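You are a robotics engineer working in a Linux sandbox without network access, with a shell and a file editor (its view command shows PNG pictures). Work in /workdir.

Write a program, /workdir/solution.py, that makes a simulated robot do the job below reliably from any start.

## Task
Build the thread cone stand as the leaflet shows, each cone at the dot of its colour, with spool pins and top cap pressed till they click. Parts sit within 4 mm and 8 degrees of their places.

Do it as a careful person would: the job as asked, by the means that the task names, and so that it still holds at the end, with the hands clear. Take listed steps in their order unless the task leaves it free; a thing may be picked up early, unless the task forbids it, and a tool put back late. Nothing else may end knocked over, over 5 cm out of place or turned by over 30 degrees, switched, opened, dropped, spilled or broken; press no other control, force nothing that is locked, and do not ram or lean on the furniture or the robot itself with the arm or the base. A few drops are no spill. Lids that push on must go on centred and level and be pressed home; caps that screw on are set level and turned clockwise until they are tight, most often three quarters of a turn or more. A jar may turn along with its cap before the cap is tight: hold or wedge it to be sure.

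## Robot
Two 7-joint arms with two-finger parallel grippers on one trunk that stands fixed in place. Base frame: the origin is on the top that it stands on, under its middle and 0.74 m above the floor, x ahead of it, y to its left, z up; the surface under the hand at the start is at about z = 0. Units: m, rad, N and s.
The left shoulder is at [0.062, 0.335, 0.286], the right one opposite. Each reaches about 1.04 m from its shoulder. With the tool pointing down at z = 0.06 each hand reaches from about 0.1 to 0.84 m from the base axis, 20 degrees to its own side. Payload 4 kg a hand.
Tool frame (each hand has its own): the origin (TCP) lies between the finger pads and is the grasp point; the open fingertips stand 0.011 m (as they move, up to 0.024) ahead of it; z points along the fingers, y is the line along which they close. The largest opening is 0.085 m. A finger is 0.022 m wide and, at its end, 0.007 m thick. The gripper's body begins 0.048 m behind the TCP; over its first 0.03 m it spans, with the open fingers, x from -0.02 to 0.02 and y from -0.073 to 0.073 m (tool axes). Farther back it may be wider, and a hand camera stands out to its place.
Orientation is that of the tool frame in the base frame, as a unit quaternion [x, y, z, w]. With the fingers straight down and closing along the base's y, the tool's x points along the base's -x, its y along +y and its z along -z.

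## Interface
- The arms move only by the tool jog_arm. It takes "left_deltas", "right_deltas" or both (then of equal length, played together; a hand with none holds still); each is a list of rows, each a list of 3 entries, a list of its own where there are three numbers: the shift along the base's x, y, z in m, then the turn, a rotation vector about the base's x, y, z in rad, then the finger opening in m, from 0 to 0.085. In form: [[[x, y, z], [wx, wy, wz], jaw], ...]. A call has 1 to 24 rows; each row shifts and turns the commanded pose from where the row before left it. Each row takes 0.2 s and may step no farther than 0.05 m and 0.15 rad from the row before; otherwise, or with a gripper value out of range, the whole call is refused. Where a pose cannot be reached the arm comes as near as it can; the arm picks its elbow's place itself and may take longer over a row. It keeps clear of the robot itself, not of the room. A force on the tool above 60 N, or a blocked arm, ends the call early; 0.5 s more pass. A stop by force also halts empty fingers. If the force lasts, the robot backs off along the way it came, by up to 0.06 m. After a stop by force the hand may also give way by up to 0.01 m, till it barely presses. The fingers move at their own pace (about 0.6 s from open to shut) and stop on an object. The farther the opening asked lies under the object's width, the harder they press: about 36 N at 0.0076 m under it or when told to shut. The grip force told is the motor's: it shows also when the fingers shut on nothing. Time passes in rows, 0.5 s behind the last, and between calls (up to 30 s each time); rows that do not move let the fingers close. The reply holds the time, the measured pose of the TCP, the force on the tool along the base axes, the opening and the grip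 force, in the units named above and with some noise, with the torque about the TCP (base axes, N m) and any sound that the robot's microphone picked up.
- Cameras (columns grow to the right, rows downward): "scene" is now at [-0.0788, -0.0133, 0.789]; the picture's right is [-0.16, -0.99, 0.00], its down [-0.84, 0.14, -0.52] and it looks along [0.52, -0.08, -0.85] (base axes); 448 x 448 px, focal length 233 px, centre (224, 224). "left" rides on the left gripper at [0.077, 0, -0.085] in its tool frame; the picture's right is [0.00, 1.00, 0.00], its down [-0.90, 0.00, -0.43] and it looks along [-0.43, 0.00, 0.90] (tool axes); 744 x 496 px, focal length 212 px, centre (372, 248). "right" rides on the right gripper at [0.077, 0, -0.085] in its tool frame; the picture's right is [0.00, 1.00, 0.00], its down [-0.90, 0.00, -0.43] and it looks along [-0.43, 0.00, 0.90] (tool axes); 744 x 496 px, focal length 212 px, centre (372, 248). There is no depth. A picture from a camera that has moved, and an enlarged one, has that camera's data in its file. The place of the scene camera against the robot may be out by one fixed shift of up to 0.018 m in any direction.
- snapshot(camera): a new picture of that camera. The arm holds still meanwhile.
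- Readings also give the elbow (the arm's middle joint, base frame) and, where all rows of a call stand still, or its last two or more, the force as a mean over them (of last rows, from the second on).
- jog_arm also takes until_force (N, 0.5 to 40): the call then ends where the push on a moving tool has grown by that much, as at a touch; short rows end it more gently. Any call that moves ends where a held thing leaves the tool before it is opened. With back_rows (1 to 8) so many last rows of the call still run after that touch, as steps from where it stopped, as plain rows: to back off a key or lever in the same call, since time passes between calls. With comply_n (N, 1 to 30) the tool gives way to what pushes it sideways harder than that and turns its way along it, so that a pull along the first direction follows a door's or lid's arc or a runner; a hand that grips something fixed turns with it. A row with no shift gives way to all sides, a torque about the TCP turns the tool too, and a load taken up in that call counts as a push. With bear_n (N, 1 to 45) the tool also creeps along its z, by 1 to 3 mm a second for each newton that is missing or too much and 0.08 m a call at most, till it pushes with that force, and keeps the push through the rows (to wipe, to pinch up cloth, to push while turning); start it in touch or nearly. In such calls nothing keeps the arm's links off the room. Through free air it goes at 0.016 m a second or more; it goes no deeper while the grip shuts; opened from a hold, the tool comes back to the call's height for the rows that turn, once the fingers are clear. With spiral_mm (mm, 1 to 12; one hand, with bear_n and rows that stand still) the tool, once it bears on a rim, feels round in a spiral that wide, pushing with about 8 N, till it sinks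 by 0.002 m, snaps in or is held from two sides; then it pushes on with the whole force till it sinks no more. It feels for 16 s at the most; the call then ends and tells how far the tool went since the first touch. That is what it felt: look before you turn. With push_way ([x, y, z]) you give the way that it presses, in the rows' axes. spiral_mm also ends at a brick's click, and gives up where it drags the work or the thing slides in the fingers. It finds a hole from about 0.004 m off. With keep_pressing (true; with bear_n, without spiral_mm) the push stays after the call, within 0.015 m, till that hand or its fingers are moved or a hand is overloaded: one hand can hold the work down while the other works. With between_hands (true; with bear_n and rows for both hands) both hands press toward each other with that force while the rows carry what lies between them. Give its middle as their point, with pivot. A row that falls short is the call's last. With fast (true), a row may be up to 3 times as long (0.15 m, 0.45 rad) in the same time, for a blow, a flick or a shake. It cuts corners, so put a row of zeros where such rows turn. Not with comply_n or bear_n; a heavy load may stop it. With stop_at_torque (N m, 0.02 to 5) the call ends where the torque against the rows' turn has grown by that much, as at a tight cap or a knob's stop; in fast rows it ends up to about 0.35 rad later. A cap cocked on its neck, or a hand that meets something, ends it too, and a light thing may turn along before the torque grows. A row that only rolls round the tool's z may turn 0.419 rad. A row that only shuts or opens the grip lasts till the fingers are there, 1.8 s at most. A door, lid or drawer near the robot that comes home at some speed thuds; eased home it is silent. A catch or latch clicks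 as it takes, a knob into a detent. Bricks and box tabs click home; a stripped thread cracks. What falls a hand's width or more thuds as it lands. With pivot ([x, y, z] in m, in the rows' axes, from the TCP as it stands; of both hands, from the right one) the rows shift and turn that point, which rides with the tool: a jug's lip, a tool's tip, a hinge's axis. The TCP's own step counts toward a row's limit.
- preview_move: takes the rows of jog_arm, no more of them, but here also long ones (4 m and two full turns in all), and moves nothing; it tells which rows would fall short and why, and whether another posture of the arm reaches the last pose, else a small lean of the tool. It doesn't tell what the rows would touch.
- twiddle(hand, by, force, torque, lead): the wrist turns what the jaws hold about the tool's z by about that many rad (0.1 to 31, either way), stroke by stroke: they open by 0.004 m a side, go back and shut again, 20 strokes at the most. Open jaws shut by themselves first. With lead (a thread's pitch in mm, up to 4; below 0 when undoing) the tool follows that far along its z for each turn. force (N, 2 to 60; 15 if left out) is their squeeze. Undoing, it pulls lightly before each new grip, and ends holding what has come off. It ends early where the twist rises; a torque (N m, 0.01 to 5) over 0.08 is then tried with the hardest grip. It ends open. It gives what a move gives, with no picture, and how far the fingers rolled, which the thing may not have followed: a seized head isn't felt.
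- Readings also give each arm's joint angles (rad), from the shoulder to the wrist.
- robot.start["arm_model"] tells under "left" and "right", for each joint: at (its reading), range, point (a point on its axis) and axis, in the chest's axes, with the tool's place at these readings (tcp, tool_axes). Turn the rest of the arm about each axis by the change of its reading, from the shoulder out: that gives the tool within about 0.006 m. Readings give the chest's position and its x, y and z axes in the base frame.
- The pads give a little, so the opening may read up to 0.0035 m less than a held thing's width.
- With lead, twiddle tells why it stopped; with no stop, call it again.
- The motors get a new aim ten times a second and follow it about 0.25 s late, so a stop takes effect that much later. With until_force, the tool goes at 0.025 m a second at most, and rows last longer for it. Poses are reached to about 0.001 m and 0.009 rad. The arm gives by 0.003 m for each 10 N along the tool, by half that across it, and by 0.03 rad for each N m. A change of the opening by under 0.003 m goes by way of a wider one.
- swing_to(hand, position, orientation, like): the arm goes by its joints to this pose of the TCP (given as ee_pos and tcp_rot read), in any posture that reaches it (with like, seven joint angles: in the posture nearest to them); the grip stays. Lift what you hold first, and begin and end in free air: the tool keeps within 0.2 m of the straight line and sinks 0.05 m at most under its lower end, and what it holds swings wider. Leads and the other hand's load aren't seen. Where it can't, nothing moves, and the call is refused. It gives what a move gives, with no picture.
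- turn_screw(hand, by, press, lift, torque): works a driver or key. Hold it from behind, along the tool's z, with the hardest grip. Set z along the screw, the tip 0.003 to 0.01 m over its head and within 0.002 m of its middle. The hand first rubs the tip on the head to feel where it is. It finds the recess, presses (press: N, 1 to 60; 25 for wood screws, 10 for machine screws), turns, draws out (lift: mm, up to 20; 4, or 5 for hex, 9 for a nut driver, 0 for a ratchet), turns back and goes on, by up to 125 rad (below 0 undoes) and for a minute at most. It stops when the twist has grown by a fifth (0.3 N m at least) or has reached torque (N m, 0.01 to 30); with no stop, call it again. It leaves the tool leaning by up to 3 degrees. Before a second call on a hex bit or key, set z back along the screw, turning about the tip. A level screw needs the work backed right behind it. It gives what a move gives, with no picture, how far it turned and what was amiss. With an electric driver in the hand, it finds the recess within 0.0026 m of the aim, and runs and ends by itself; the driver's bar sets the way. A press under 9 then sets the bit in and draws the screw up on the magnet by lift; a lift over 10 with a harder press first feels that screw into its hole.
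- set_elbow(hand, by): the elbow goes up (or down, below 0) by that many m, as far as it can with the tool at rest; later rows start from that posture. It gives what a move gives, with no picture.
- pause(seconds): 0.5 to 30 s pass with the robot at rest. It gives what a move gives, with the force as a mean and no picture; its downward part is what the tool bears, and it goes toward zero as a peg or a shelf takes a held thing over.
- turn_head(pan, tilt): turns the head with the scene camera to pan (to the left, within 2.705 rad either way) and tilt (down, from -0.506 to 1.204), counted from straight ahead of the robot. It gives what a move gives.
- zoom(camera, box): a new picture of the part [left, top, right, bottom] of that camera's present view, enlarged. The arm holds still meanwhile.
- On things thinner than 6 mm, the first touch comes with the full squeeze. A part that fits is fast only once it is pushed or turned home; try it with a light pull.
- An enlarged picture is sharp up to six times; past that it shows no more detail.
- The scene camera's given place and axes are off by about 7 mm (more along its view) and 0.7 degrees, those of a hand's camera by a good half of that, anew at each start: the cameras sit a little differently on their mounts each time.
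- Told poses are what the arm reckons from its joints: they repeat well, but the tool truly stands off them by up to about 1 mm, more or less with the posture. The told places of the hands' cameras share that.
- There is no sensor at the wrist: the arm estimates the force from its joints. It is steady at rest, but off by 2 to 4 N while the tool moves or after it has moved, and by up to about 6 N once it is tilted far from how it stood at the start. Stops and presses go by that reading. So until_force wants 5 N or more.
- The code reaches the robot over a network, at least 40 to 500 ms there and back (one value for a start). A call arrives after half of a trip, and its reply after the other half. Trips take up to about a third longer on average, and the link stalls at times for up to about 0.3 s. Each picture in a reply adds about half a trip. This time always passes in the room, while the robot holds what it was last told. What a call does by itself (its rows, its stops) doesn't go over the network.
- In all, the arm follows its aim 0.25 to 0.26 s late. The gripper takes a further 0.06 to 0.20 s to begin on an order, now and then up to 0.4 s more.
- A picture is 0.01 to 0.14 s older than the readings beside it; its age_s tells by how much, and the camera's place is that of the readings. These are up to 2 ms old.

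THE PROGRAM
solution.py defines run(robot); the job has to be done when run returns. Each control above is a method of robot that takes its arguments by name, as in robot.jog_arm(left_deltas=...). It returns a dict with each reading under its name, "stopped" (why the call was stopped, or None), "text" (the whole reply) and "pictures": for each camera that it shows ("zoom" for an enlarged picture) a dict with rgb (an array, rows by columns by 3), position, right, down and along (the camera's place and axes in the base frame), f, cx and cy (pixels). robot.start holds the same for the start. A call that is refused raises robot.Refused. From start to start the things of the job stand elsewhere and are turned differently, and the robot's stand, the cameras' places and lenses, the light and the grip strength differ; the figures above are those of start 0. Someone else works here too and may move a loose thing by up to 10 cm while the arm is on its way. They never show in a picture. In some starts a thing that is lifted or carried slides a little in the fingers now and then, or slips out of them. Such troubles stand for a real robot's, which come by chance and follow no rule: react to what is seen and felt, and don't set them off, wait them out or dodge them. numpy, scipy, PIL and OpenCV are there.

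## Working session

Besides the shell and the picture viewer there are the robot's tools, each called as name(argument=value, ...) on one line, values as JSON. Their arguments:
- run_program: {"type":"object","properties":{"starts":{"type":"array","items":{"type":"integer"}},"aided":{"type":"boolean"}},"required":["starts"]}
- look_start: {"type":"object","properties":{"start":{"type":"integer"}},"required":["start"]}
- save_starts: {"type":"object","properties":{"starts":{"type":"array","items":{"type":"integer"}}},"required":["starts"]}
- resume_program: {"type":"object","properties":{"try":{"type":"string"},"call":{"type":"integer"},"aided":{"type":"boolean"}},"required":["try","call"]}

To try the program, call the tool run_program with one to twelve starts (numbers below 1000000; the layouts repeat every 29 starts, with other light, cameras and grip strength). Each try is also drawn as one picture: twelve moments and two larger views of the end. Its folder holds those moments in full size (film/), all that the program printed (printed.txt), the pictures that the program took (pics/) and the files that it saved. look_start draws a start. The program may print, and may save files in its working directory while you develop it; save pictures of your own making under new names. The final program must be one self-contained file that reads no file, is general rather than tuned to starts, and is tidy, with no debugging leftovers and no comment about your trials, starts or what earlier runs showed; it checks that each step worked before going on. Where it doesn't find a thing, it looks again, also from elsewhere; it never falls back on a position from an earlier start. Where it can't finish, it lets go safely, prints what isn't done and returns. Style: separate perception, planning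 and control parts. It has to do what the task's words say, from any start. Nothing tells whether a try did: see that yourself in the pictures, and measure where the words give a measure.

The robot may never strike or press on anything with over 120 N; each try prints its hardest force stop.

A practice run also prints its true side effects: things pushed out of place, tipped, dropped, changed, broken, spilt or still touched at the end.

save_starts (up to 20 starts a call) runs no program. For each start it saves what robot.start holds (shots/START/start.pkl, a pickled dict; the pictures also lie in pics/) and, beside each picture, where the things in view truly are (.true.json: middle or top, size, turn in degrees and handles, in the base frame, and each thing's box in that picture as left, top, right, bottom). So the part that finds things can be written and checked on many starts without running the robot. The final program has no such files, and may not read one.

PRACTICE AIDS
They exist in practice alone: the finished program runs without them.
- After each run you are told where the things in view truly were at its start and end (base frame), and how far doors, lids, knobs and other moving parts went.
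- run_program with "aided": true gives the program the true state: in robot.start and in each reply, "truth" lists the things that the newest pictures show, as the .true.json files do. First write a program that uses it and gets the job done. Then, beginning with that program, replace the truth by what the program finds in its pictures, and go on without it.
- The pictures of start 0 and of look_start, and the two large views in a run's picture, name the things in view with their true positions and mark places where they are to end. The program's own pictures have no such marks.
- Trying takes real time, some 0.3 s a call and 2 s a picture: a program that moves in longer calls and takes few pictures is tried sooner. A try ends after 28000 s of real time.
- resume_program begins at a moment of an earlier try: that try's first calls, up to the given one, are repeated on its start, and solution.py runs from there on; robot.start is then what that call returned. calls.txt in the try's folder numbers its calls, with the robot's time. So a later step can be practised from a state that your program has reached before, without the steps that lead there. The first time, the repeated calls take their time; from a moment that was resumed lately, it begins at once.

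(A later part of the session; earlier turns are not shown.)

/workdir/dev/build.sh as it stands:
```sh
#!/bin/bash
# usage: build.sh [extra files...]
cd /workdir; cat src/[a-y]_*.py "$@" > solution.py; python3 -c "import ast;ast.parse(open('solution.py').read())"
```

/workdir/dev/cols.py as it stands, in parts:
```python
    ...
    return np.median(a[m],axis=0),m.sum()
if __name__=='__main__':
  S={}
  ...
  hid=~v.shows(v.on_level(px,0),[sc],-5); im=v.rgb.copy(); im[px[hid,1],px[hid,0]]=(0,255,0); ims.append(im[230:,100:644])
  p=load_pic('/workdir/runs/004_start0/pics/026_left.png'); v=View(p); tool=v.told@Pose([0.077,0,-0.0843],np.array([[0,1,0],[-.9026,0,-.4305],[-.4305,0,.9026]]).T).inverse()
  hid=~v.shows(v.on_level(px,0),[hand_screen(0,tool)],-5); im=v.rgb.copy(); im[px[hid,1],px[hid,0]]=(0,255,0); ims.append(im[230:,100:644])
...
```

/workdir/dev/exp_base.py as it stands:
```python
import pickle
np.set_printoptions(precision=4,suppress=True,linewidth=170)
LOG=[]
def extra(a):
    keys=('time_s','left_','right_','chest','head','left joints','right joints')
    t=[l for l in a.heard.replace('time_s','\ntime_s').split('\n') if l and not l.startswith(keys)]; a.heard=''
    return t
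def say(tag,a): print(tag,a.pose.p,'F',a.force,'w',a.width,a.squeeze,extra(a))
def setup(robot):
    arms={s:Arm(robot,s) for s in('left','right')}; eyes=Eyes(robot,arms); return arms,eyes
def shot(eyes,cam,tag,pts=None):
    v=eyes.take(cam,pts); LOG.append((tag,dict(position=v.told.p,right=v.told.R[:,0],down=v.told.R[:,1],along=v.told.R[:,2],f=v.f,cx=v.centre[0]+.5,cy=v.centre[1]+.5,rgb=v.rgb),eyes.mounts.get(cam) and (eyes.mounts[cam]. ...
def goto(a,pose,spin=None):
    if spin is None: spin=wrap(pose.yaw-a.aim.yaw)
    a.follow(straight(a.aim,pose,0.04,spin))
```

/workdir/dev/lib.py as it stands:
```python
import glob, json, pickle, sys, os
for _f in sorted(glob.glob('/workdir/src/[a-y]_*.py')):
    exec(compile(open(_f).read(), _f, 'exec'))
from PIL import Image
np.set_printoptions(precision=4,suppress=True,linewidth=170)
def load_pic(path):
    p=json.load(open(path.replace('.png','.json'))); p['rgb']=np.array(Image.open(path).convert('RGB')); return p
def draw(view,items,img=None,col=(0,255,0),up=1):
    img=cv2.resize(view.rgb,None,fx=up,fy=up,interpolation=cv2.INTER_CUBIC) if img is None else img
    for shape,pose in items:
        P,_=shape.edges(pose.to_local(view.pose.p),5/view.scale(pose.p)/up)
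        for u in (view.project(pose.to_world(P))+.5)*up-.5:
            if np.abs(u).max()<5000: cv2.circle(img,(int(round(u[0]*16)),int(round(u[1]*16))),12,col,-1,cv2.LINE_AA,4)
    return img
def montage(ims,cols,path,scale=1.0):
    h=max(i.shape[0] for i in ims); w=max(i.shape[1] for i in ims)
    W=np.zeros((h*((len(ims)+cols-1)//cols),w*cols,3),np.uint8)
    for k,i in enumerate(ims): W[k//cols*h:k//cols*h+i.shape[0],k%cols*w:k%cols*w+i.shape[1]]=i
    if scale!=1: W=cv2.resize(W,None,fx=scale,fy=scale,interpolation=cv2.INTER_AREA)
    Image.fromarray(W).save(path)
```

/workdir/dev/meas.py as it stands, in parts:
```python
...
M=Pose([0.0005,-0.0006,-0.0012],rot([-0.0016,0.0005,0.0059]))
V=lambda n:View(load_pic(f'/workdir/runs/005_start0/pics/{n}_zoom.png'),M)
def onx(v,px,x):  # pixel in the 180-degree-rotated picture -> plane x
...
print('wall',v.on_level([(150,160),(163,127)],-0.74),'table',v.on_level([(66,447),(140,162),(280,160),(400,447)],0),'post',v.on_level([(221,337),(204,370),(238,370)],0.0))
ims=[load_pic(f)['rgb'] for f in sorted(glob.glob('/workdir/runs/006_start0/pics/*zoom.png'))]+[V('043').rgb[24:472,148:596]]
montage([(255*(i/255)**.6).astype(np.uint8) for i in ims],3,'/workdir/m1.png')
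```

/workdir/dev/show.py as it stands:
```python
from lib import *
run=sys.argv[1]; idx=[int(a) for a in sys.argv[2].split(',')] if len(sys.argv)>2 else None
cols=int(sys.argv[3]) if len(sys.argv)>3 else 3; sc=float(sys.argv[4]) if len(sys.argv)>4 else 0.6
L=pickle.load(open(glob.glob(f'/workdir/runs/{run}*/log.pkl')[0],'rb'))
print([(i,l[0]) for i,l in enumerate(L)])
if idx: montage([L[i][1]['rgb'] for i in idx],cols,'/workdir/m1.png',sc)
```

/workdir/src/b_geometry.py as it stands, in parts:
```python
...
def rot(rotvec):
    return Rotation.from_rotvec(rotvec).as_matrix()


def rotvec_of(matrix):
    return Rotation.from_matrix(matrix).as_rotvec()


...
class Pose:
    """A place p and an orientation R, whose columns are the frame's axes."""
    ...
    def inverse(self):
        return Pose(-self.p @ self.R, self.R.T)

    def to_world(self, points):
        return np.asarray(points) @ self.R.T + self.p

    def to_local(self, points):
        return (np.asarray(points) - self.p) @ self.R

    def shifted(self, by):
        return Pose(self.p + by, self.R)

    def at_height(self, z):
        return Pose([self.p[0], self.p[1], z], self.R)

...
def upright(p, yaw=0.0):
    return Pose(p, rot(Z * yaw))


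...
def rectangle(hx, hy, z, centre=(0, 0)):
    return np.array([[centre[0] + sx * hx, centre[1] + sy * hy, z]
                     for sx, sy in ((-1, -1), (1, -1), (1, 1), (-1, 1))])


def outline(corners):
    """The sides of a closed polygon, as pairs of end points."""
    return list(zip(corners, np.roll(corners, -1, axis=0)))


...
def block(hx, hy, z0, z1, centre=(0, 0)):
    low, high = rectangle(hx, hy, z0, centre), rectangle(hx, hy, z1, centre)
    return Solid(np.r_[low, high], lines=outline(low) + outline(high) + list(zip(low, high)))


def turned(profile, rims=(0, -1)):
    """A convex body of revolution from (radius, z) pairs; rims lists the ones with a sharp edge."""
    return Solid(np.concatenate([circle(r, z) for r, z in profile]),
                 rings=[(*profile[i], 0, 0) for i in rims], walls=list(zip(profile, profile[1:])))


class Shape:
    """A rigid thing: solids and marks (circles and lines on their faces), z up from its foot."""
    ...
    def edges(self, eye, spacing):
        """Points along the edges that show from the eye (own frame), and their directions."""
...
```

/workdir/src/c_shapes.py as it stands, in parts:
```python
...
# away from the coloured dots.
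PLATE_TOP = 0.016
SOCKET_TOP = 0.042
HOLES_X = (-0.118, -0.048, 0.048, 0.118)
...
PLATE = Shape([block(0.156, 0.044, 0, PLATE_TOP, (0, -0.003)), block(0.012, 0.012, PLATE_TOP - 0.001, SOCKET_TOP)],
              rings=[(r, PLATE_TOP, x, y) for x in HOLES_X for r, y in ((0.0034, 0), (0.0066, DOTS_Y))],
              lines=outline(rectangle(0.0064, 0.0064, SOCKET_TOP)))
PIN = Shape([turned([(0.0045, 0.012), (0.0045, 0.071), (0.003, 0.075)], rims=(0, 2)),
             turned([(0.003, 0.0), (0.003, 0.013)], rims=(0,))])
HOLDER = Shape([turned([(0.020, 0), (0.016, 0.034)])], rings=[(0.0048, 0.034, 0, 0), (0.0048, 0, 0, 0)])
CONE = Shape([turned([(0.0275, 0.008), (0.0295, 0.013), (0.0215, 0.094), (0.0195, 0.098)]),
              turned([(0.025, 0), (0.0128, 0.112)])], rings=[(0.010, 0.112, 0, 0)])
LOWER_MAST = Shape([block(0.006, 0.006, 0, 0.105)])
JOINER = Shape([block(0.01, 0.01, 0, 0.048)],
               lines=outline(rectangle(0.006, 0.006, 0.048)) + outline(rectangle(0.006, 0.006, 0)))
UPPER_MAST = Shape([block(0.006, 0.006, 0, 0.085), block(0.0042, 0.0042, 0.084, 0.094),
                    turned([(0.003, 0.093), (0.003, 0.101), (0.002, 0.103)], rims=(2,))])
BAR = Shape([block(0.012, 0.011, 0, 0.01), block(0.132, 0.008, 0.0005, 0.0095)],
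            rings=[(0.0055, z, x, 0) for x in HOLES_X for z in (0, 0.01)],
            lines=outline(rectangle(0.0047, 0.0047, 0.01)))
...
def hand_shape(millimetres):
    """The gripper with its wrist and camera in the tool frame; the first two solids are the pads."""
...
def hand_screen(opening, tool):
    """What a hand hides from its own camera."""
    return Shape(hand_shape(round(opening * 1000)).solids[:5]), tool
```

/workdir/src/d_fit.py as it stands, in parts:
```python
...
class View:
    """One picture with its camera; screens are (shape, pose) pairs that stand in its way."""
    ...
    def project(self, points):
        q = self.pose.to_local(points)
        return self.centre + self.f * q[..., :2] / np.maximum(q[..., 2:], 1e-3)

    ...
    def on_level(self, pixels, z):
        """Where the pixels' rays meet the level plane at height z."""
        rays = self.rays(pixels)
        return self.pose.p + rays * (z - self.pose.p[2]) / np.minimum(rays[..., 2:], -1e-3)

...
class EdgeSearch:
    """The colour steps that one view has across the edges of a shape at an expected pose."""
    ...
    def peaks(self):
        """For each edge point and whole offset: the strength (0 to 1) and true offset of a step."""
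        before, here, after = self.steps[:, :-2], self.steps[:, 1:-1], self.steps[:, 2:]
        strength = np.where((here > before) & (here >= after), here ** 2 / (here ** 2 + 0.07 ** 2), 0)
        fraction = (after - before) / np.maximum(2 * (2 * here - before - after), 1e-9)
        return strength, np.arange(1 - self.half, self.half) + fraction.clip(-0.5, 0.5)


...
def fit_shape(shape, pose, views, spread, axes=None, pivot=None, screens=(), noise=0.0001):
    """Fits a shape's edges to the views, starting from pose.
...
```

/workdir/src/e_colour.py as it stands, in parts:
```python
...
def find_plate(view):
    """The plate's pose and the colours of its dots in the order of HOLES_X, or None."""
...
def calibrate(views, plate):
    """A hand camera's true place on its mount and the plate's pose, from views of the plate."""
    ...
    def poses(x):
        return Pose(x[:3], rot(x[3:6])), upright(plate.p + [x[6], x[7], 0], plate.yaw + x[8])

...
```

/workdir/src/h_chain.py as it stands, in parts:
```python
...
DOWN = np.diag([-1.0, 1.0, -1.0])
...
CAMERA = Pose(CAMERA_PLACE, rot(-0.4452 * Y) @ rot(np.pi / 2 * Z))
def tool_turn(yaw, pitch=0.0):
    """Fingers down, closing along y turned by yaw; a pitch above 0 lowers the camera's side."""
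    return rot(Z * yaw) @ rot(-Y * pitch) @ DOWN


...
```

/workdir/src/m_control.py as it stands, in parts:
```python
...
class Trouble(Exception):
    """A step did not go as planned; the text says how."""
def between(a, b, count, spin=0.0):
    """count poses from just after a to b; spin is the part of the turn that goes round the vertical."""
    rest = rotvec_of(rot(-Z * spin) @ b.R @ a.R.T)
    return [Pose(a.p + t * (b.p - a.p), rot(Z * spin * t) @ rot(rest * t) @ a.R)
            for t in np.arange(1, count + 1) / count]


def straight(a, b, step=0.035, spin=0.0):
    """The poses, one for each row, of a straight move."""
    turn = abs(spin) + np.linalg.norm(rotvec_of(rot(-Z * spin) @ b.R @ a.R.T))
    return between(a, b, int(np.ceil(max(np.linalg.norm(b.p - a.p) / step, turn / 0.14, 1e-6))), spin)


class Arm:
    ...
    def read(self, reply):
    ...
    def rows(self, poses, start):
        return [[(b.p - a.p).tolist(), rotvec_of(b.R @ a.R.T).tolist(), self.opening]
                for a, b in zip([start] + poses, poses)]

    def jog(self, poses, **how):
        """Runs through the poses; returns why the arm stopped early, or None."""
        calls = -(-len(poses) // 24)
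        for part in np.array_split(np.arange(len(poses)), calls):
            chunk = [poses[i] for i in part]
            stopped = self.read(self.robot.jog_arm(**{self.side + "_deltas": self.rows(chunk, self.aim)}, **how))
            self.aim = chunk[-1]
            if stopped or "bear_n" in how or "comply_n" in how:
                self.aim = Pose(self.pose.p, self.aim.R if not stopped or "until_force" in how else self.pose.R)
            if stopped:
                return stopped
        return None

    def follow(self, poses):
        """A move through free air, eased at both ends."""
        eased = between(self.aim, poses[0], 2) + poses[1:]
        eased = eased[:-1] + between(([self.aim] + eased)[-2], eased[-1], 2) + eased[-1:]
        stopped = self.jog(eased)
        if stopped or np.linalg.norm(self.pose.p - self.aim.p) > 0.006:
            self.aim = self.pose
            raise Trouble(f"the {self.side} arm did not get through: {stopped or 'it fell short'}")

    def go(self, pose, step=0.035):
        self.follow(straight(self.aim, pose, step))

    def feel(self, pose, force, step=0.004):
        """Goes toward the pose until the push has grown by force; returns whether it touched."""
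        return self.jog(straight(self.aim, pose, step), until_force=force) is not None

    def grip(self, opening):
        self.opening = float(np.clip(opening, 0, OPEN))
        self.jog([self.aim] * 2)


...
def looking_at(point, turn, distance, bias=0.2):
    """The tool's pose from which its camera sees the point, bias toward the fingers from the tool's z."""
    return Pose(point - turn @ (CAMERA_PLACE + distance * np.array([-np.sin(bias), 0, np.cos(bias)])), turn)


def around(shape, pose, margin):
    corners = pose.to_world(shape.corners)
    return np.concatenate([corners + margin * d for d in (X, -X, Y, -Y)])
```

View /workdir/m1.png

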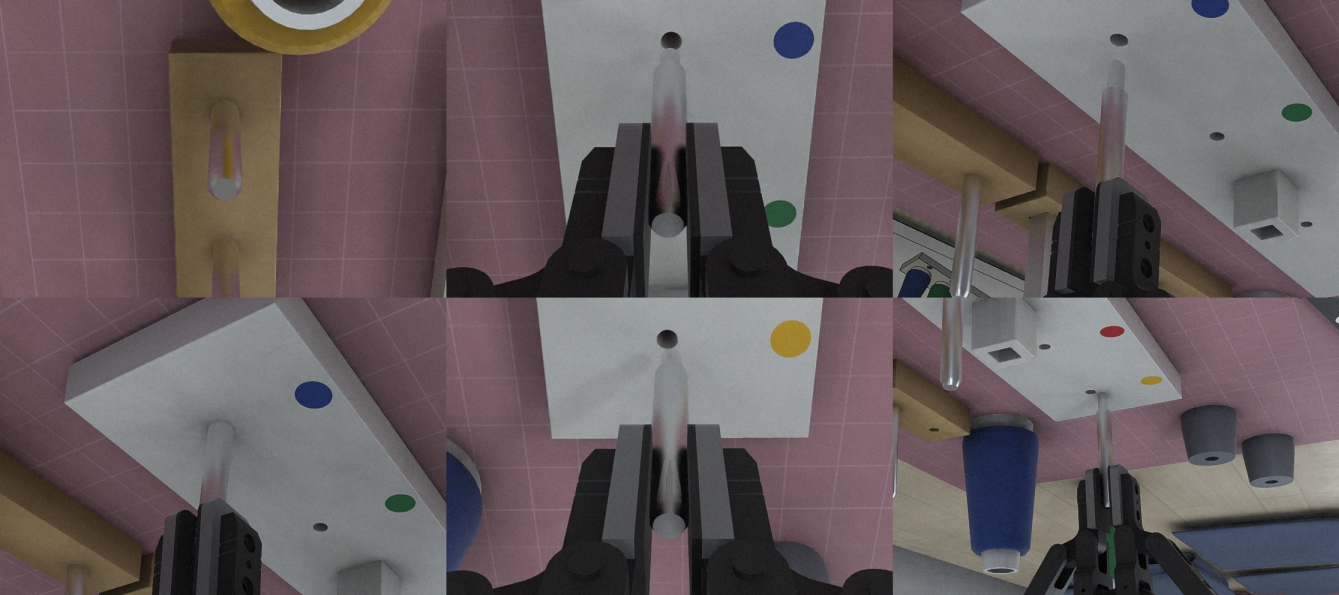

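```bash
cd /workdir; python3 - <<'EOF'
s=open('src/c_shapes.py').read()
s=s.replace("PLATE_TOP = 0.016","PLATE_TOP = 0.018").replace("SOCKET_TOP = 0.042","SOCKET_TOP = 0.044")
s=s.replace("turned([(0.003, 0.0), (0.003, 0.013)], rims=(0,))","turned([(0.002, 0.0), (0.003, 0.002), (0.003, 0.013)], rims=(0,))")
open('src/c_shapes.py','w').write(s)
s=open('src/m_control.py').read()
a=s.index("    def jog(self"); b=s.index("    def go(self")
s=s[:a]+'''    def jog(self, poses, **how):
        """Runs through the poses; returns why the arm stopped early, or None."""
        for part in np.array_split(np.arange(len(poses)), -(-len(poses) // 24)):
            chunk = [poses[i] for i in part]
            stopped = self.read(self.robot.jog_arm(**{self.side + "_deltas": self.rows(chunk, self.aim)}, **how))
            self.aim = chunk[-1]
            if stopped or "bear_n" in how:
                self.aim = Pose(self.pose.p, self.aim.R if how else self.pose.R)
            if stopped:
                return stopped
        return None

    def follow(self, poses):
        """A move through free air, eased at both ends."""
        eased = between(self.aim, poses[0], 2) + poses[1:]
        eased = eased[:-1] + between(([self.aim] + eased)[-2], eased[-1], 2) + eased[-1:]
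        stopped = self.jog(eased)
        if not stopped and 0.0015 < self.miss(poses[-1]) < 0.03:
            stopped = self.correct(poses[-1])
        if stopped or self.miss(poses[-1]) > 0.004:
            self.aim = self.pose
            raise Trouble(f"the {self.side} arm did not get through: {stopped or 'it fell short'}")

    def miss(self, pose):
        return max(np.linalg.norm(pose.p - self.pose.p), 0.15 * np.linalg.norm(rotvec_of(pose.R @ self.pose.R.T)))

    def correct(self, pose):
        """Makes up what the measured pose lacks of the given one."""
        self.aim = self.pose
        return self.jog(straight(self.aim, pose) + [pose])

'''+s[b:]
open('src/m_control.py','w').write(s)
EOF
cat > dev/exp2.py <<'EOF'
def run(robot):
    arms,eyes=setup(robot); L,R=arms['left'],arms['right']
    goto(R,Pose([0.45,-0.5,0.35],DOWN))
    c=np.array([0.33,-0.12,0.024]); views=[]
    for yaw,sh in ((0,0.12),(np.pi/2,0),(np.pi,0.1),(np.pi,-0.1)):
        goto(L,looking_at(c+[0,sh,0],tool_turn(yaw),0.33,0.3)); views.append(shot(eyes,'left','cal',around(PLATE,upright(c,-1.57),0.03)))
    plate,cols=find_plate(views[0]); eyes.mounts['left'],plate=calibrate(views,plate)
    print(eyes.mounts['left'].p,rotvec_of(eyes.mounts['left'].R),plate.p,plate.yaw)
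    goto(R,looking_at(np.array([0.33,-0.12,0.1]),tool_turn(1.1,0.95),0.42,0.3))
    T=tool_turn(np.pi/2)
    def job(tag,shape,pose,Tp,h,op,seat,entry,press,target,off=(0,0,0),Tq=T,high=0.26):
        L.opening=op; L.go(L.aim.at_height(high))
        goto(L,Pose([*pose.p[:2],high],Tp)); L.go(looking_at(pose.to_world(shape.middle),Tp,0.17+shape.height,0.35))
        v=shot(eyes,'left',tag,around(shape,pose,0.01))
        f=fit_shape(shape,pose,[v],[0.002,0.002,0.0005,0,0,0.03]); print(tag,f.pose.p,f.pose.yaw,round(f.support,2),f.shown); pose=f.pose
        g=Pose(pose.p+[0,0,h],Tp); L.go(g.shifted([0,0,0.06])); L.go(g); L.grip(0); say('grip',L)
        held=L.pose.inverse()@Pose(pose.p+Tp[:,1]*((L.pose.p-pose.p)@Tp[:,1]),pose.R)
        L.go(L.aim.at_height(high))
        want=seat@held.inverse(); want=Pose(seat.p-Tq@held.p,Tq)
        goto(L,want.at_height(high)); peek=want.shifted([0,0,entry+0.02]-0.02*Tq[:,0]); L.go(peek)
        tshape,tpose=target
        v=shot(eyes,'left',tag+'held',np.r_[around(shape,L.aim@held,0.008),[seat.p+[0,0,entry]+0.012*d for d in (X,-X,Y,-Y)]])
        f=fit_shape(shape,v.tool@held,[v],[0.0007,0.0007,0.002,0.003,0.01,0.01],axes=v.tool.R,pivot=v.tool.p); h2=v.tool.inverse()@f.pose
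        print(' held',held.p,'->',h2.p,rotvec_of(h2.R@held.R.T),round(f.support,2),round(f.shown,2),'tool',v.tool.p-L.pose.p)
        ft=fit_shape(tshape,tpose,[v],[0.0015,0.0015,0,0,0,0],screens=[(shape,f.pose)]); print(' target',ft.pose.p-tpose.p,round(ft.support,2),round(ft.shown,2))
        shot(eyes,'right',tag+'side',np.r_[around(shape,L.aim@held,0.008),[seat.p]])
        want=Pose(seat.p+ft.pose.p-tpose.p+off-Tq@h2.p,Tq)
        hover=want.shifted([0,0,entry+0.004]); L.go(hover); e=[L.pose.p-hover.p]
        for i in range(2): L.correct(hover); e.append(L.pose.p-hover.p)
        print(' align',*[(x*1000).round(1) for x in e])
        t=L.feel(want.shifted([0,0,-0.003]),6,0.0015); print(' feel',t,((L.pose.p-want.p)*1000).round(1),L.force,[x[:20] for x in extra(L)])
        s=L.jog([L.aim]*10,bear_n=press); print(' bear',s,((L.pose.p-want.p)*1000).round(1),L.force,extra(L))
        shot(eyes,'right',tag+'seated',around(shape,seat,0.02))
        L.go(L.aim.shifted([0,0,0.0]),) if 0 else None
        L.grip(min(0.085,L.width+0.016)); L.go(L.aim.shifted([0,0,0.07])); say(' up',L)
    P=lambda x,z:plate@Pose([x,0,z])
    for y,hx,off in ((0.005,-0.118,(0,0,0)),(-0.045,-0.048,(0.0012,0,0))):
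        job('pin',PIN,upright([0.451,y,0.013]),T,0.077,0.04,P(hx,0.006),0.012,22,(PLATE,plate),off,high=0.2)
    for p,hx,off in (((0.255,0.198),-0.118,(0,0,0)),((0.284,0.117),-0.048,(0,0.0015,0))):
        job('holder',HOLDER,upright([*p,0.006]),T,0.029,0.06,P(hx,0.018),0.063,5,(PIN,P(hx,0.006)),off,high=0.2)
    for p,hx,off in (((0.43,0.066,0.006),-0.048,(0,0,0)),((0.414,0.259,0),-0.118,(0,0.003,0))):
        job('cone',CONE,upright(p),T,0.095,0.08,P(hx,0.018),0.063,8,(HOLDER,P(hx,0.018)),off,high=0.28)
    job('lower',LOWER_MAST,upright([0.451,-0.095,0.006],-np.pi/2),T,0.107,0.04,P(0,0.018),0.026,10,(PLATE,plate),high=0.28)
    job('joiner',JOINER,upright([0.493,0.217,0.006],np.radians(-80)),tool_turn(np.radians(100)),0.045,0.05,P(0,0.100),0.023,10,(LOWER_MAST,P(0,0.018)),high=0.26)
    job('upper',UPPER_MAST,upright([0.451,-0.145,0.006],-np.pi/2),T,0.083,0.04,P(0,0.125),0.023,10,(JOINER,P(0,0.1)),high=0.3)
    job('bar',BAR,upright([0.194,-0.06,0.006],np.radians(-75)),tool_turn(np.radians(105)),0.0255,0.05,P(0,0.21),0.018,8,(UPPER_MAST,P(0,0.125)),high=0.3)
    shot(eyes,'left','end'); shot(eyes,'right','end',around(BAR,P(0,0.14),0.06))
EOF
dev/build.sh dev/exp_base.py dev/exp2.py
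```

```text
(no output)
```

run_program(starts=[0])

```text
start 0: the program ran to its end; ended at 357 s after 226 calls; force stops 0; side effects: none; picture: runs/008_start0/film.png
truly, at the start (base frame, m): cone holder middle [0.255, 0.198, 0.023], turned -165.0 degrees; yellow thread cone middle [0.435, -0.304, 0.062], turned 163.0 degrees; cone holder middle [0.284, 0.117, 0.023], turned 88.0 degrees; red thread cone middle [0.396, -0.418, 0.062], turned -90.0 degrees; cone holder middle [0.378, -0.53, 0.017], turned -156.0 degrees; green thread cone middle [0.414, 0.259, 0.056], turned -50.0 degrees; cone holder middle [0.218, -0.38, 0.023], turned -178.0 degrees; blue thread cone middle [0.43, 0.066, 0.062], turned -82.0 degrees; lower mast middle [0.451, -0.095, 0.059], turned -90.0 degrees; mast joiner middle [0.493, 0.217, 0.03], turned -80.0 degrees; upper mast middle [0.451, -0.145, 0.058], turned -90.0 degrees; thread guide bar middle [0.194, -0.06, 0.011], turned -75.0 degrees; spool pin middle [0.451, 0.005, 0.051], turned -90.0 degrees; spool pin middle [0.451, -0.045, 0.051], turned -90.0 degrees; spool pin middle [0.451, -0.195, 0.051], turned -90.0 degrees; spool pin middle [0.451, -0.245, 0.051], turned -90.0 degrees
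truly, at the end (base frame, m): yellow thread cone middle [0.435, -0.304, 0.062], turned 163.0 degrees; red thread cone middle [0.396, -0.418, 0.062], turned -90.0 degrees; cone holder middle [0.378, -0.53, 0.017], turned -156.0 degrees; green thread cone middle [0.331, 0.0, 0.08], turned -50.0 degrees; cone holder middle [0.218, -0.38, 0.023], turned -178.0 degrees; blue thread cone middle [0.331, -0.07, 0.08], turned -82.0 degrees; lower mast middle [0.331, -0.12, 0.077], turned -90.0 degrees; mast joiner middle [0.331, -0.12, 0.131], turned -90.0 degrees; upper mast middle [0.332, -0.12, 0.184], turned -90.0 degrees; thread guide bar middle [0.331, -0.121, 0.223], turned -90.0 degrees; spool pin middle [0.451, -0.195, 0.051], turned -90.0 degrees; spool pin middle [0.451, -0.245, 0.051], turned -90.0 degrees; top cap middle [0.147, -0.37, 0.011], turned -91.0 degrees; cone stand base middle [0.327, -0.12, 0.028], turned -90.0 degrees; pink project board middle [0.356, -0.12, 0.013], turned -90.0 degrees; cone stand leaflet middle [0.657, -0.118, 0.133], turned -90.0 degrees
0.0941] [ 0.0011  0.0072 -0.0001] 0.68 0.84 tool [-0.0003  0.0004  0.0001]
 target [0.0009 0.0016 0.    ] 0.56 0.48
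 align [ 0.2 -0.3  0.2] [ 0.2 -0.2  0.4] [-0.3  1.  -0.3]
 feel True [ 0.2 -0.4  2.9] [-2.2 -0.1  0.8] ['stopped in row 22 (l']
 bear None [ 0.  -1.6  2.6] [-2.17 -1.    6.16] []
 up [0.3305 0.0024 0.1901] F [-0.2  0.7 -0.1] w 0.0628 0.1 []
lower [ 0.4505 -0.0944  0.0063] -1.5727670590770382 0.74 1.0
grip [ 0.4501 -0.0938  0.113 ] F [-0.78 -0.01  1.15] w 0.0121 35.4 []
 held [ 0.0007 -0.0001  0.1067] -> [ 0.0011 -0.0001  0.106 ] [0.0027 0.0038 0.0014] 0.81 0.83 tool [ 0.0002  0.0005 -0.0002]
 target [ 0.0001  0.0005 -0.    ] 0.53 0.28
 align [-0.4 -0.  -0.4] [-0.4  0.1 -0.1] [ 0.5 -0.   0.8]
 feel True [ 0.5 -0.1  1.1] [-0.9 -1.2  1.1] ['stopped in row 22 (l']
 bear None [ 1.  -0.8  1.1] [-2.    1.54  9.17] []
 up [ 0.3304 -0.1189  0.2011] F [-0.2  0.2 -0.3] w 0.0277 0.0 []
joiner [0.4923 0.2179 0.0053] -1.3955560561933473 0.77 1.0
grip [0.4918 0.218  0.0497] F [-1.05  0.41  1.53] w 0.0199 35.7 []
 held [0.0003 0.0001 0.0444] -> [0.0001 0.0004 0.0425] [-0.0027 -0.0018  0.0031] 0.67 0.69 tool [-0.      0.0002 -0.0001]
 target [0.0004 0.0006 0.    ] 0.91 0.39
 align [ 0.1  0.8 -0.5] [-0.2 -0.4  0.4] [-0.1  0.   0.1]
 feel True [ 0.4 -0.3  1.8] [-0.2  0.8  2.6] ['stopped in row 20 (l']
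 bear None [ 0.7 -0.7  1.7] [-0.9   1.32  8.78] []
 up [ 0.3315 -0.12    0.2201] F [-0.7  0.8 -1.4] w 0.0363 0.0 []
upper [ 0.4507 -0.1446  0.0062] -1.568764753228577 0.63 1.0
grip [ 0.4511 -0.1448  0.0892] F [-1.49  0.74  0.67] w 0.0121 35.9 []
 held [-0.0002 -0.0002  0.083 ] -> [-0.0002  0.0003  0.0818] [-0.0028  0.0003  0.0044] 0.73 0.71 tool [ 0.0002  0.0004 -0.0001]
 target [0.0009 0.0006 0.    ] 0.78 0.56
 align [0.7 0.2 0.4] [-0.6 -0.7  0.2] [ 0.4  0.2 -0.1]
 feel True [ 0.4 -0.2  3.3] [-0.4  2.2  1.3] ['stopped in row 19 (l']
 bear None [ 0.8 -0.2  3.2] [-1.41  1.83  8.82] []
 up [ 0.3325 -0.12    0.2854] F [-2.  -0.2 -0.7] w 0.0277 0.1 []
bar [ 0.1939 -0.0599  0.0075] -1.313183056553522 0.87 1.0
grip [ 0.194  -0.0602  0.0326] F [-0.68  0.82  0.69] w 0.0218 35.9 []
 held [-0.0004 -0.      0.0251] -> [-0.0004  0.0003  0.025 ] [-0.0001  0.0013 -0.0013] 0.79 0.6 tool [-0.0002  0.0005 -0.0004]
 target [0. 0. 0.] 0.0 0.0
 align [-0.1 -0.   0.2] [-0.2  0.2  0.3] [ 0.9 -0.2 -0. ]
 feel True [ 0.6 -0.6  3.5] [-0.7  1.   1.7] ['stopped in row 16 (l']
 bear None [ 0.8 -1.7  3. ] [-0.79  1.11  6.44] []
 up [ 0.3312 -0.1218  0.3145] F [-1.7  0.6 -0.2] w 0.0382 0.0 []
```

```bash
cd /workdir; head -42 runs/008_start0/printed.txt | cut -c1-170; cd dev; python3 show.py 008
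```

```text
[ 0.0014  0.0019 -0.0024] [ 0.0063 -0.0013  0.0037] [ 0.33   -0.1198  0.006 ] -1.5695739512708882
pin [0.4503 0.0056 0.0133] -1.3376941030510592e-07 0.7 1.0
grip [0.4503 0.0049 0.0907] F [-0.35  1.33  1.14] w 0.009 35.5 []
 held [-0.0008 -0.0001  0.0774] -> [-0.001   0.0001  0.0762] [ 0.0008 -0.0022 -0.    ] 0.61 0.87 tool [-0.0002  0.0003 -0.    ]
 target [ 0.  0. -0.] 0.55 0.21
 align [ 0.6 -0.7  0.3] [-0.4  0.3  0.3] [-0.4  0.2  0.1]
 feel True [0.6 0.1 6.4] [-0.9  0.7  0.6] ['stopped in row 9 (le']
 bear None [ 0.9 -2.2 -4.5] [-2.38  1.37 15.33] ['heard: snap']
 up [ 0.3309 -0.0048  0.1534] F [-0.4 -0.7 -0.3] w 0.0257 0.0 []
pin [ 0.4503 -0.0443  0.0132] 1.094726372522263e-07 0.61 1.0
grip [ 0.4499 -0.0445  0.0903] F [-0.78  0.86  0.86] w 0.009 35.6 []
 held [-0.0001  0.0001  0.0771] -> [-0.0002  0.0002  0.0758] [ 0.0027  0.0002 -0.0001] 0.65 0.86 tool [-0.0004  0.0002 -0.    ]
 target [-0.0004  0.0008 -0.    ] 0.5 0.23
 align [-0.1 -0.7 -0.1] [0.1 0.  0.1] [0.1 0.  0.1]
 feel True [-0.2  0.   6. ] [-1.2 -0.3  0.8] ['stopped in row 10 (l']
 bear None [-0.1 -2.6 -3.6] [-2.74  2.83 16.09] ['heard: snap']
 up [ 0.3309 -0.0739  0.1542] F [-1.5 -0.1 -2.3] w 0.0257 0.1 []
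holder [0.2544 0.1982 0.0078] 6.628264045211969e-07 0.33 1.0
grip [0.2546 0.1983 0.0369] F [-0.82  0.86  2.4 ] w 0.0394 35.6 []
 held [ 0.0002 -0.0001  0.0291] -> [0.0006 0.0003 0.0279] [ 0.0019 -0.0156  0.0002] 0.59 0.93 tool [ 0.      0.0001 -0.0002]
 target [ 0.0006 -0.0013 -0.    ] 0.72 0.49
 align [ 0.3  0.3 -1.1] [-0.1 -0.8  0.4] [-0.1  0.8 -0.2]
 feel True [0.1 0.6 3.3] [-0.5  1.5  0.4] ['stopped in row 22 (l']
 bear None [0.1 0.6 3.3] [-1.02  2.    4.9 ] []
 up [ 0.3311 -0.002   0.1252] F [-1.   0.5 -0.4] w 0.0562 0.1 []
holder [0.2825 0.1176 0.0064] 8.663183305962655e-07 0.27 1.0
grip [0.2827 0.1175 0.0357] F [-1.07  0.45  0.59] w 0.0402 35.6 []
 held [0.0001 0.     0.0293] -> [0.0005 0.0002 0.0271] [ 0.0012 -0.0138  0.0001] 0.55 0.95 tool [-0.0003  0.0003 -0.0002]
 target [ 0.0004 -0.0011 -0.    ] 0.82 0.5
 align [-0.4 -0.2  0.2] [ 0.7 -0.2  0.3] [-0.4 -0.   0.3]
 feel True [-0.4 -0.   2.6] [-0.7  0.5  1.4] ['stopped in row 22 (l']
 bear None [-0.3 -0.1  2.6] [-1.45  1.36  4.84] []
 up [ 0.3298 -0.0711  0.1224] F [-0.6  0.9  0.7] w 0.0566 0.0 []
cone [0.4294 0.0665 0.0069] -1.5302473622545554e-08 0.64 0.9921875
grip [0.4299 0.0666 0.1024] F [-1.    0.5   0.76] w 0.046 34.9 []
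 held [-0.0001  0.0001  0.0955] -> [0.0016 0.0004 0.0946] [-0.0001  0.0115  0.    ] 0.65 0.86 tool [-0.0003  0.0002 -0.0003]
 target [-0.      0.0032  0.    ] 0.59 0.47
 align [0.7 0.3 0.2] [-0.4 -0.5 -0.3] [-0.4  0.1  0.3]
 feel True [ 0.  -0.7  2.5] [-0.6  0.3  0.6] ['stopped in row 22 (l']
 bear None [ 0.3 -1.1  2.2] [-1.31 -0.55  6.41] []
 up [ 0.3304 -0.0689  0.191 ] F [-1.2  1.2  0.5] w 0.062 0.1 []
cone [0.414  0.2598 0.0008] 3.3181322160465986e-07 0.65 0.9921875
[(0, 'cal'), (1, 'cal'), (2, 'cal'), (3, 'cal'), (4, 'pin'), (5, 'pinheld'), (6, 'pinside'), (7, 'pinseated'), (8, 'pin'), (9, 'pinheld'), (10, 'pinside'), (11, 'pinseated'), (12, 'holder'), (13, 'holderheld'), (14, 'holderside'), (15, 'holderseated'), (16, 'holder'), (17, 'holderheld'), (18, 'holderside'), (19, 'holderseated'), (20, 'cone'), (21, 'coneheld'), (22, 'coneside'), (23, 'coneseated'), (24, 'cone'), (25, 'coneheld'), (26, 'coneside'), (27, 'coneseated'), (28, 'lower'), (29, 'lowerheld'), (30, 'lowerside'), (31, 'lowerseated'), (32, 'joiner'), (33, 'joinerheld'), (34, 'joinerside'), (35, 'joinerseated'), (36, 'upper'), (37, 'upperheld'), (38, 'upperside'), (39, 'upperseated'), (40, 'bar'), (41, 'barheld'), (42, 'barside'), (43, 'barseated'), (44, 'end'), (45, 'end')]
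```

```bash
cd /workdir/dev; python3 show.py 008 13,21,29,33,37,41,22,35,45 >/dev/null
```

```text
(no output)
```

View /workdir/m1.png

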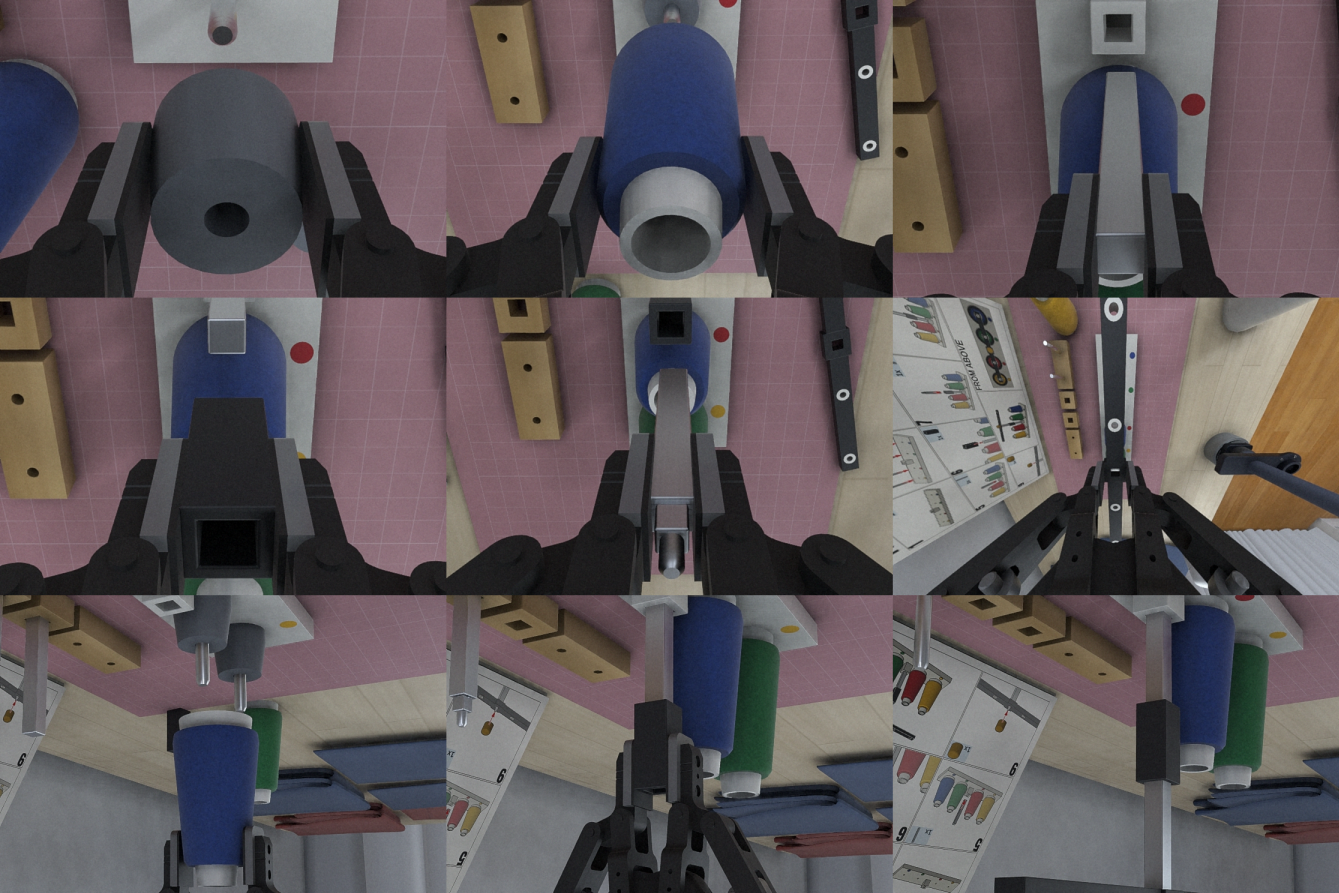

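```bash
cd /workdir/dev; cat > dims.py <<'EOF'
from lib import *
from scipy.spatial import cKDTree
def logviews(run):
    L=pickle.load(open(glob.glob(f'/workdir/runs/{run}*/log.pkl')[0],'rb'))
    out=[]
    for tag,p,m in L:
        v=View(p,Pose(*m) if m else None); v.tool=v.told@CAMERA.inverse(); out.append(v)
    return out
def fit_dims(make,d0,items,names,sd=0.0007,rounds=4):
    """items: (view, pose, spread)"""
    d0=np.array(d0); d=d0.copy(); poses=[fit_shape(make(d),p,[v],s).pose for v,p,s in items]
    for it in range(rounds):
        obs=[]
        for (v,_,s),p in zip(items,poses):
            e=EdgeSearch(v,make(d),p,p.p,0.002,()); st,pl=e.peaks(); w=[0.0007,0.0004,0.00025,0.0002][min(it,3)]*e.scale+1
            m=st*np.exp(-.5*(pl/w)**2); j=m.argmax(1); r=np.arange(len(j)); k=m[r,j]>0.3
            obs.append(((e.pixels+e.normal*pl[r,j][:,None])[k],e.normal[k]))
        def P(x,i):
            q=x[len(d):].reshape(-1,6)[i]*items[i][2]; p=poses[i]; return Pose(p.p+q[:3],rot(q[3:])@p.R)
        def res(x):
            sh=make(d0+x[:len(d)]*sd); out=[x]
            for i,((v,_,s),(px,n)) in enumerate(zip(items,obs)):
                p=P(x,i); A,T=sh.edges(p.to_local(v.pose.p),0.0002); A=p.to_world(A); a=v.project(A); t=v.project(A+1e-4*T@p.R.T)-a
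                t/=np.linalg.norm(t,axis=1,keepdims=True)+1e-12; nn=t[:,::-1]*[1,-1]
                _,j=cKDTree(a).query(px,k=8); dd=((a[j]-px[:,None])*nn[j]).sum(2); c=np.abs((nn[j]*n[:,None]).sum(2))
                b=(np.abs(dd)+30*(1-c)+0.1*np.linalg.norm(a[j]-px[:,None],axis=2)).argmin(1); r=np.arange(len(b))
                out.append(dd[r,b]*np.sign((nn[j][r,b]*n).sum(1))/0.7)
            return np.concatenate(out)
        s=least_squares(res,np.r_[(d-d0)/sd,np.zeros(6*len(items))],loss='cauchy',max_nfev=8,diff_step=None)
        d=d0+s.x[:len(d)]*sd; poses=[P(s.x,i) for i in range(len(items))]
    print(' '.join(f'{n}={x*1000:.2f}' for n,x in zip(names.split(),d)),[round(fit_shape(make(d),p,[v],np.array(s)*.2).support,2) for (v,_,s),p in zip(items,poses)])
    return make(d),poses
if __name__=='__main__':
    V=logviews('008'); M=V[5].told.inverse()@V[5].pose
    Z5=lambda n:View(load_pic(f'/workdir/runs/005_start0/pics/{n}_zoom.png'),M)
    for v in V: v.screens=[]
    S=np.array([.002,.002,.001,.004,.004,.004]); SS=np.array([.004,.004,.004,.006,.006,.006])
    def held(i,w,z):
        V[i].screens=[hand_screen(w,V[i].tool)]; return (V[i],upright(V[i].tool.to_world([0,0,z]),-np.pi/2),np.array([.001,.001,.002,.01,.01,.01]))
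    ims=[]
    def show(sh,ps,items,k): ims.append(draw(items[k][0],[(sh,ps[k])]))
    it=[(V[12],upright([.255,.198,.006]),S),(V[16],upright([.283,.117,.006]),S),(Z5('020'),upright([.283,.117,.006]),S),(Z5('023'),upright([.283,.117,.006]),S),held(13,.04,.028),held(17,.04,.028)]
    sh,ps=fit_dims(lambda d:Shape([turned([(d[0],0),(d[1],0.034)])],rings=[(d[2],0.034,0,0)]),[.0202,.0163,.0048],it,'r0 r1 bore'); show(sh,ps,it,1)
    it=[(V[20],upright([.43,.066,.006]),S),(V[24],upright([.414,.259,0]),S),(Z5('009'),upright([.43,.066,.006]),S),held(21,.046,.095),held(25,.046,.095)]
    sh,ps=fit_dims(lambda d:Shape([turned([(d[0],d[1]),(d[2],d[3]),(d[4],d[5]),(d[6],d[7])]),turned([(d[8],0),(d[9],0.112)])],rings=[(d[10],0.112,0,0)]),[.0275,.008,.0295,.013,.0215,.094,.0195,.098,.025,.0128,.010],it,'r z r z r z r z rt0 rt1 bore',sd=.0015); show(sh,ps,it,2); show(sh,ps,it,3)
    it=[(V[4],upright([.451,.005,.013]),S),(V[8],upright([.451,-.045,.013]),S),held(5,.009,.077),held(9,.009,.077),(V[6],upright(V[5].tool.to_world([0,0,.077])),SS),(V[10],upright(V[9].tool.to_world([0,0,.077])),SS),(Z5('008'),upright([.451,-.045,.013]),S)]
    sh,ps=fit_dims(lambda d:Shape([turned([(d[0],0.012),(d[0],d[1]),(d[2],0.075)],rims=(0,2)),turned([(d[3],0.0),(d[4],d[5]),(d[4],0.013)],rims=(0,))]),[.0045,.071,.003,.002,.003,.002],it,'r zc rtop rtip rs zs'); show(sh,ps,it,2)
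    it=[(V[32],upright([.4925,.2175,.006],-1.396),S),(Z5('028'),upright([.4925,.2175,.006],-1.396),S),held(33,.02,.044),(V[37],upright([.331,-.12,.107],-1.57),S)]
    sh,ps=fit_dims(lambda d:Shape([block(d[0],d[0],0,.048)],lines=outline(rectangle(d[1],d[1],.048))),[.01,.0062],it,'half bore')
    it=[(V[36],upright([.451,-.145,.006],-1.57),S),held(37,.012,.083),(Z5('007'),upright([.451,-.145,.006],-1.57),S),(Z5('014'),upright([.451,-.145,.006],-1.57),S)]
    sh,ps=fit_dims(lambda d:Shape([block(d[0],d[0],0,d[1]),block(d[2],d[2],.084,d[3]),turned([(d[4],.093),(d[4],d[5]),(d[6],.103)],rims=(2,))]),[.006,.085,.0042,.094,.003,.101,.002],it,'half zs tenon zt peg zp rp'); show(sh,ps,it,1)
    it=[(V[40],upright([.194,-.06,.006],-1.31),S),(Z5('034'),upright([.194,-.06,.006],-1.31),S),(Z5('035'),upright([.194,-.06,.006],-1.31),S),(Z5('038'),upright([.194,-.06,.006],-1.31),S)]
    sh,ps=fit_dims(lambda d:Shape([block(d[0],d[1],0,.01),block(.132,d[2],d[3],d[4])],rings=[(r,d[4],x,0) for x in HOLES_X for r in d[5:7]],lines=outline(rectangle(d[7],d[7],.01))),[.012,.011,.008,.0005,.0095,.0055,.003,.0047],it,'hx hy arm z0 z1 ring hole sq')
    pl=upright([.33,-.12,.006],-np.pi/2); Z4=lambda n:View(load_pic(f'/workdir/runs/004_start0/pics/{n}_zoom.png'),M)
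    it=[(View(pickle.load(open('/workdir/runs/008_start0/log.pkl','rb'))[i][1],M),pl,S) for i in range(4)]+[(Z4('010'),pl,S),(Z4('023'),pl,S)]
    sh,ps=fit_dims(lambda d:Shape([block(d[0],d[1],0,.018,(0,d[2])),block(d[3],d[3],.017,.044)],rings=[(r,.018,x,y) for x in (-.118,-d[8],d[8],.118) for r,y in((d[4],0),(d[5],d[6]))],lines=outline(rectangle(d[7],d[7],.044))),[.156,.044,-.003,.012,.0034,.0066,-.039,.0064,.048],it,'hx hy cy sock hole dot doty sq inner')
    bd=upright([.356,-.12,.0],-np.pi/2)
    v=View(load_pic('/workdir/runs/004_start0/pics/026_left.png'),M); print('mat',bd.to_local(v.on_level([(24,193),(683,186)],.006)))
    it=[(View(load_pic(f'/workdir/runs/004_start0/pics/{n}_left.png'),M),bd,S) for n in('005','013','016')]+[(Z5('015'),bd,S),(Z5('006'),bd,S)]
    sh,ps=fit_dims(lambda d:Shape([block(d[0],d[1],0,.006)]+[block(h,d[2],.005,d[6],(s*x,.095)) for s in(-1,1) for h,x in((d[3],.025),(d[4],d[5]))]),[.33,.17,.018,.02,.045,.095,.026],it,'hx hy by bx1 bx2 cx top',sd=.004); show(sh,ps,it,0)
    fs=sorted(glob.glob('/workdir/runs/006_start0/pics/*zoom.png'))
    g=[cv2.resize(draw(View(load_pic(f)),[(hand_shape(85),Pose([.25,.05,.2],tool_turn(y)))]),(372,372)) for f,y in zip(fs,(0,1.57))]
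    ims.append(np.hstack(g)); montage(ims,3,'/workdir/m1.png',0.68)
EOF
time python3 dims.py
```

```text
r0=20.14 r1=16.57 bore=4.90 [np.float64(0.62), np.float64(0.61), np.float64(0.51), np.float64(0.64), np.float64(0.67), np.float64(0.66)]
r=26.20 z=6.85 r=29.54 z=12.60 r=21.50 z=95.74 r=19.02 z=99.01 rt0=25.01 rt1=12.86 bore=9.87 [np.float64(0.82), np.float64(0.79), np.float64(0.76), np.float64(0.82), np.float64(0.84)]
r=4.54 zc=71.83 rtop=3.04 rtip=3.02 rs=3.07 zs=2.04 [np.float64(0.64), np.float64(0.55), np.float64(0.64), np.float64(0.65), np.float64(0.55), np.float64(0.53), np.float64(0.67)]
half=9.99 bore=6.42 [np.float64(0.85), np.float64(0.84), np.float64(0.74), np.float64(0.76)]
half=6.04 zs=84.18 tenon=4.17 zt=93.42 peg=3.10 zp=101.59 rp=1.87 [np.float64(0.66), np.float64(0.79), np.float64(0.67), np.float64(0.76)]
hx=11.90 hy=10.84 arm=7.94 z0=0.32 z1=10.05 ring=5.67 hole=2.64 sq=4.47 [np.float64(0.85), np.float64(0.66), np.float64(0.79), np.float64(0.61)]
hx=155.00 hy=43.90 cy=-3.90 sock=11.87 hole=2.75 dot=5.97 doty=-38.88 sq=6.06 inner=48.04 [np.float64(0.9), np.float64(0.9), np.float64(0.91), np.float64(0.9), np.float64(0.9), np.float64(0.43)]
mat [[ 0.3348 -0.1933  0.006 ]
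 [-0.338  -0.1948  0.006 ]]
hx=330.78 hy=170.32 by=18.02 bx1=20.14 bx2=46.76 cx=97.37 top=26.63 [np.float64(0.42), np.float64(0.54), np.float64(0.59), np.float64(0.69), np.float64(0.62)]
real	1m20.431s
user	1m40.433s
sys	0m0.573s
```

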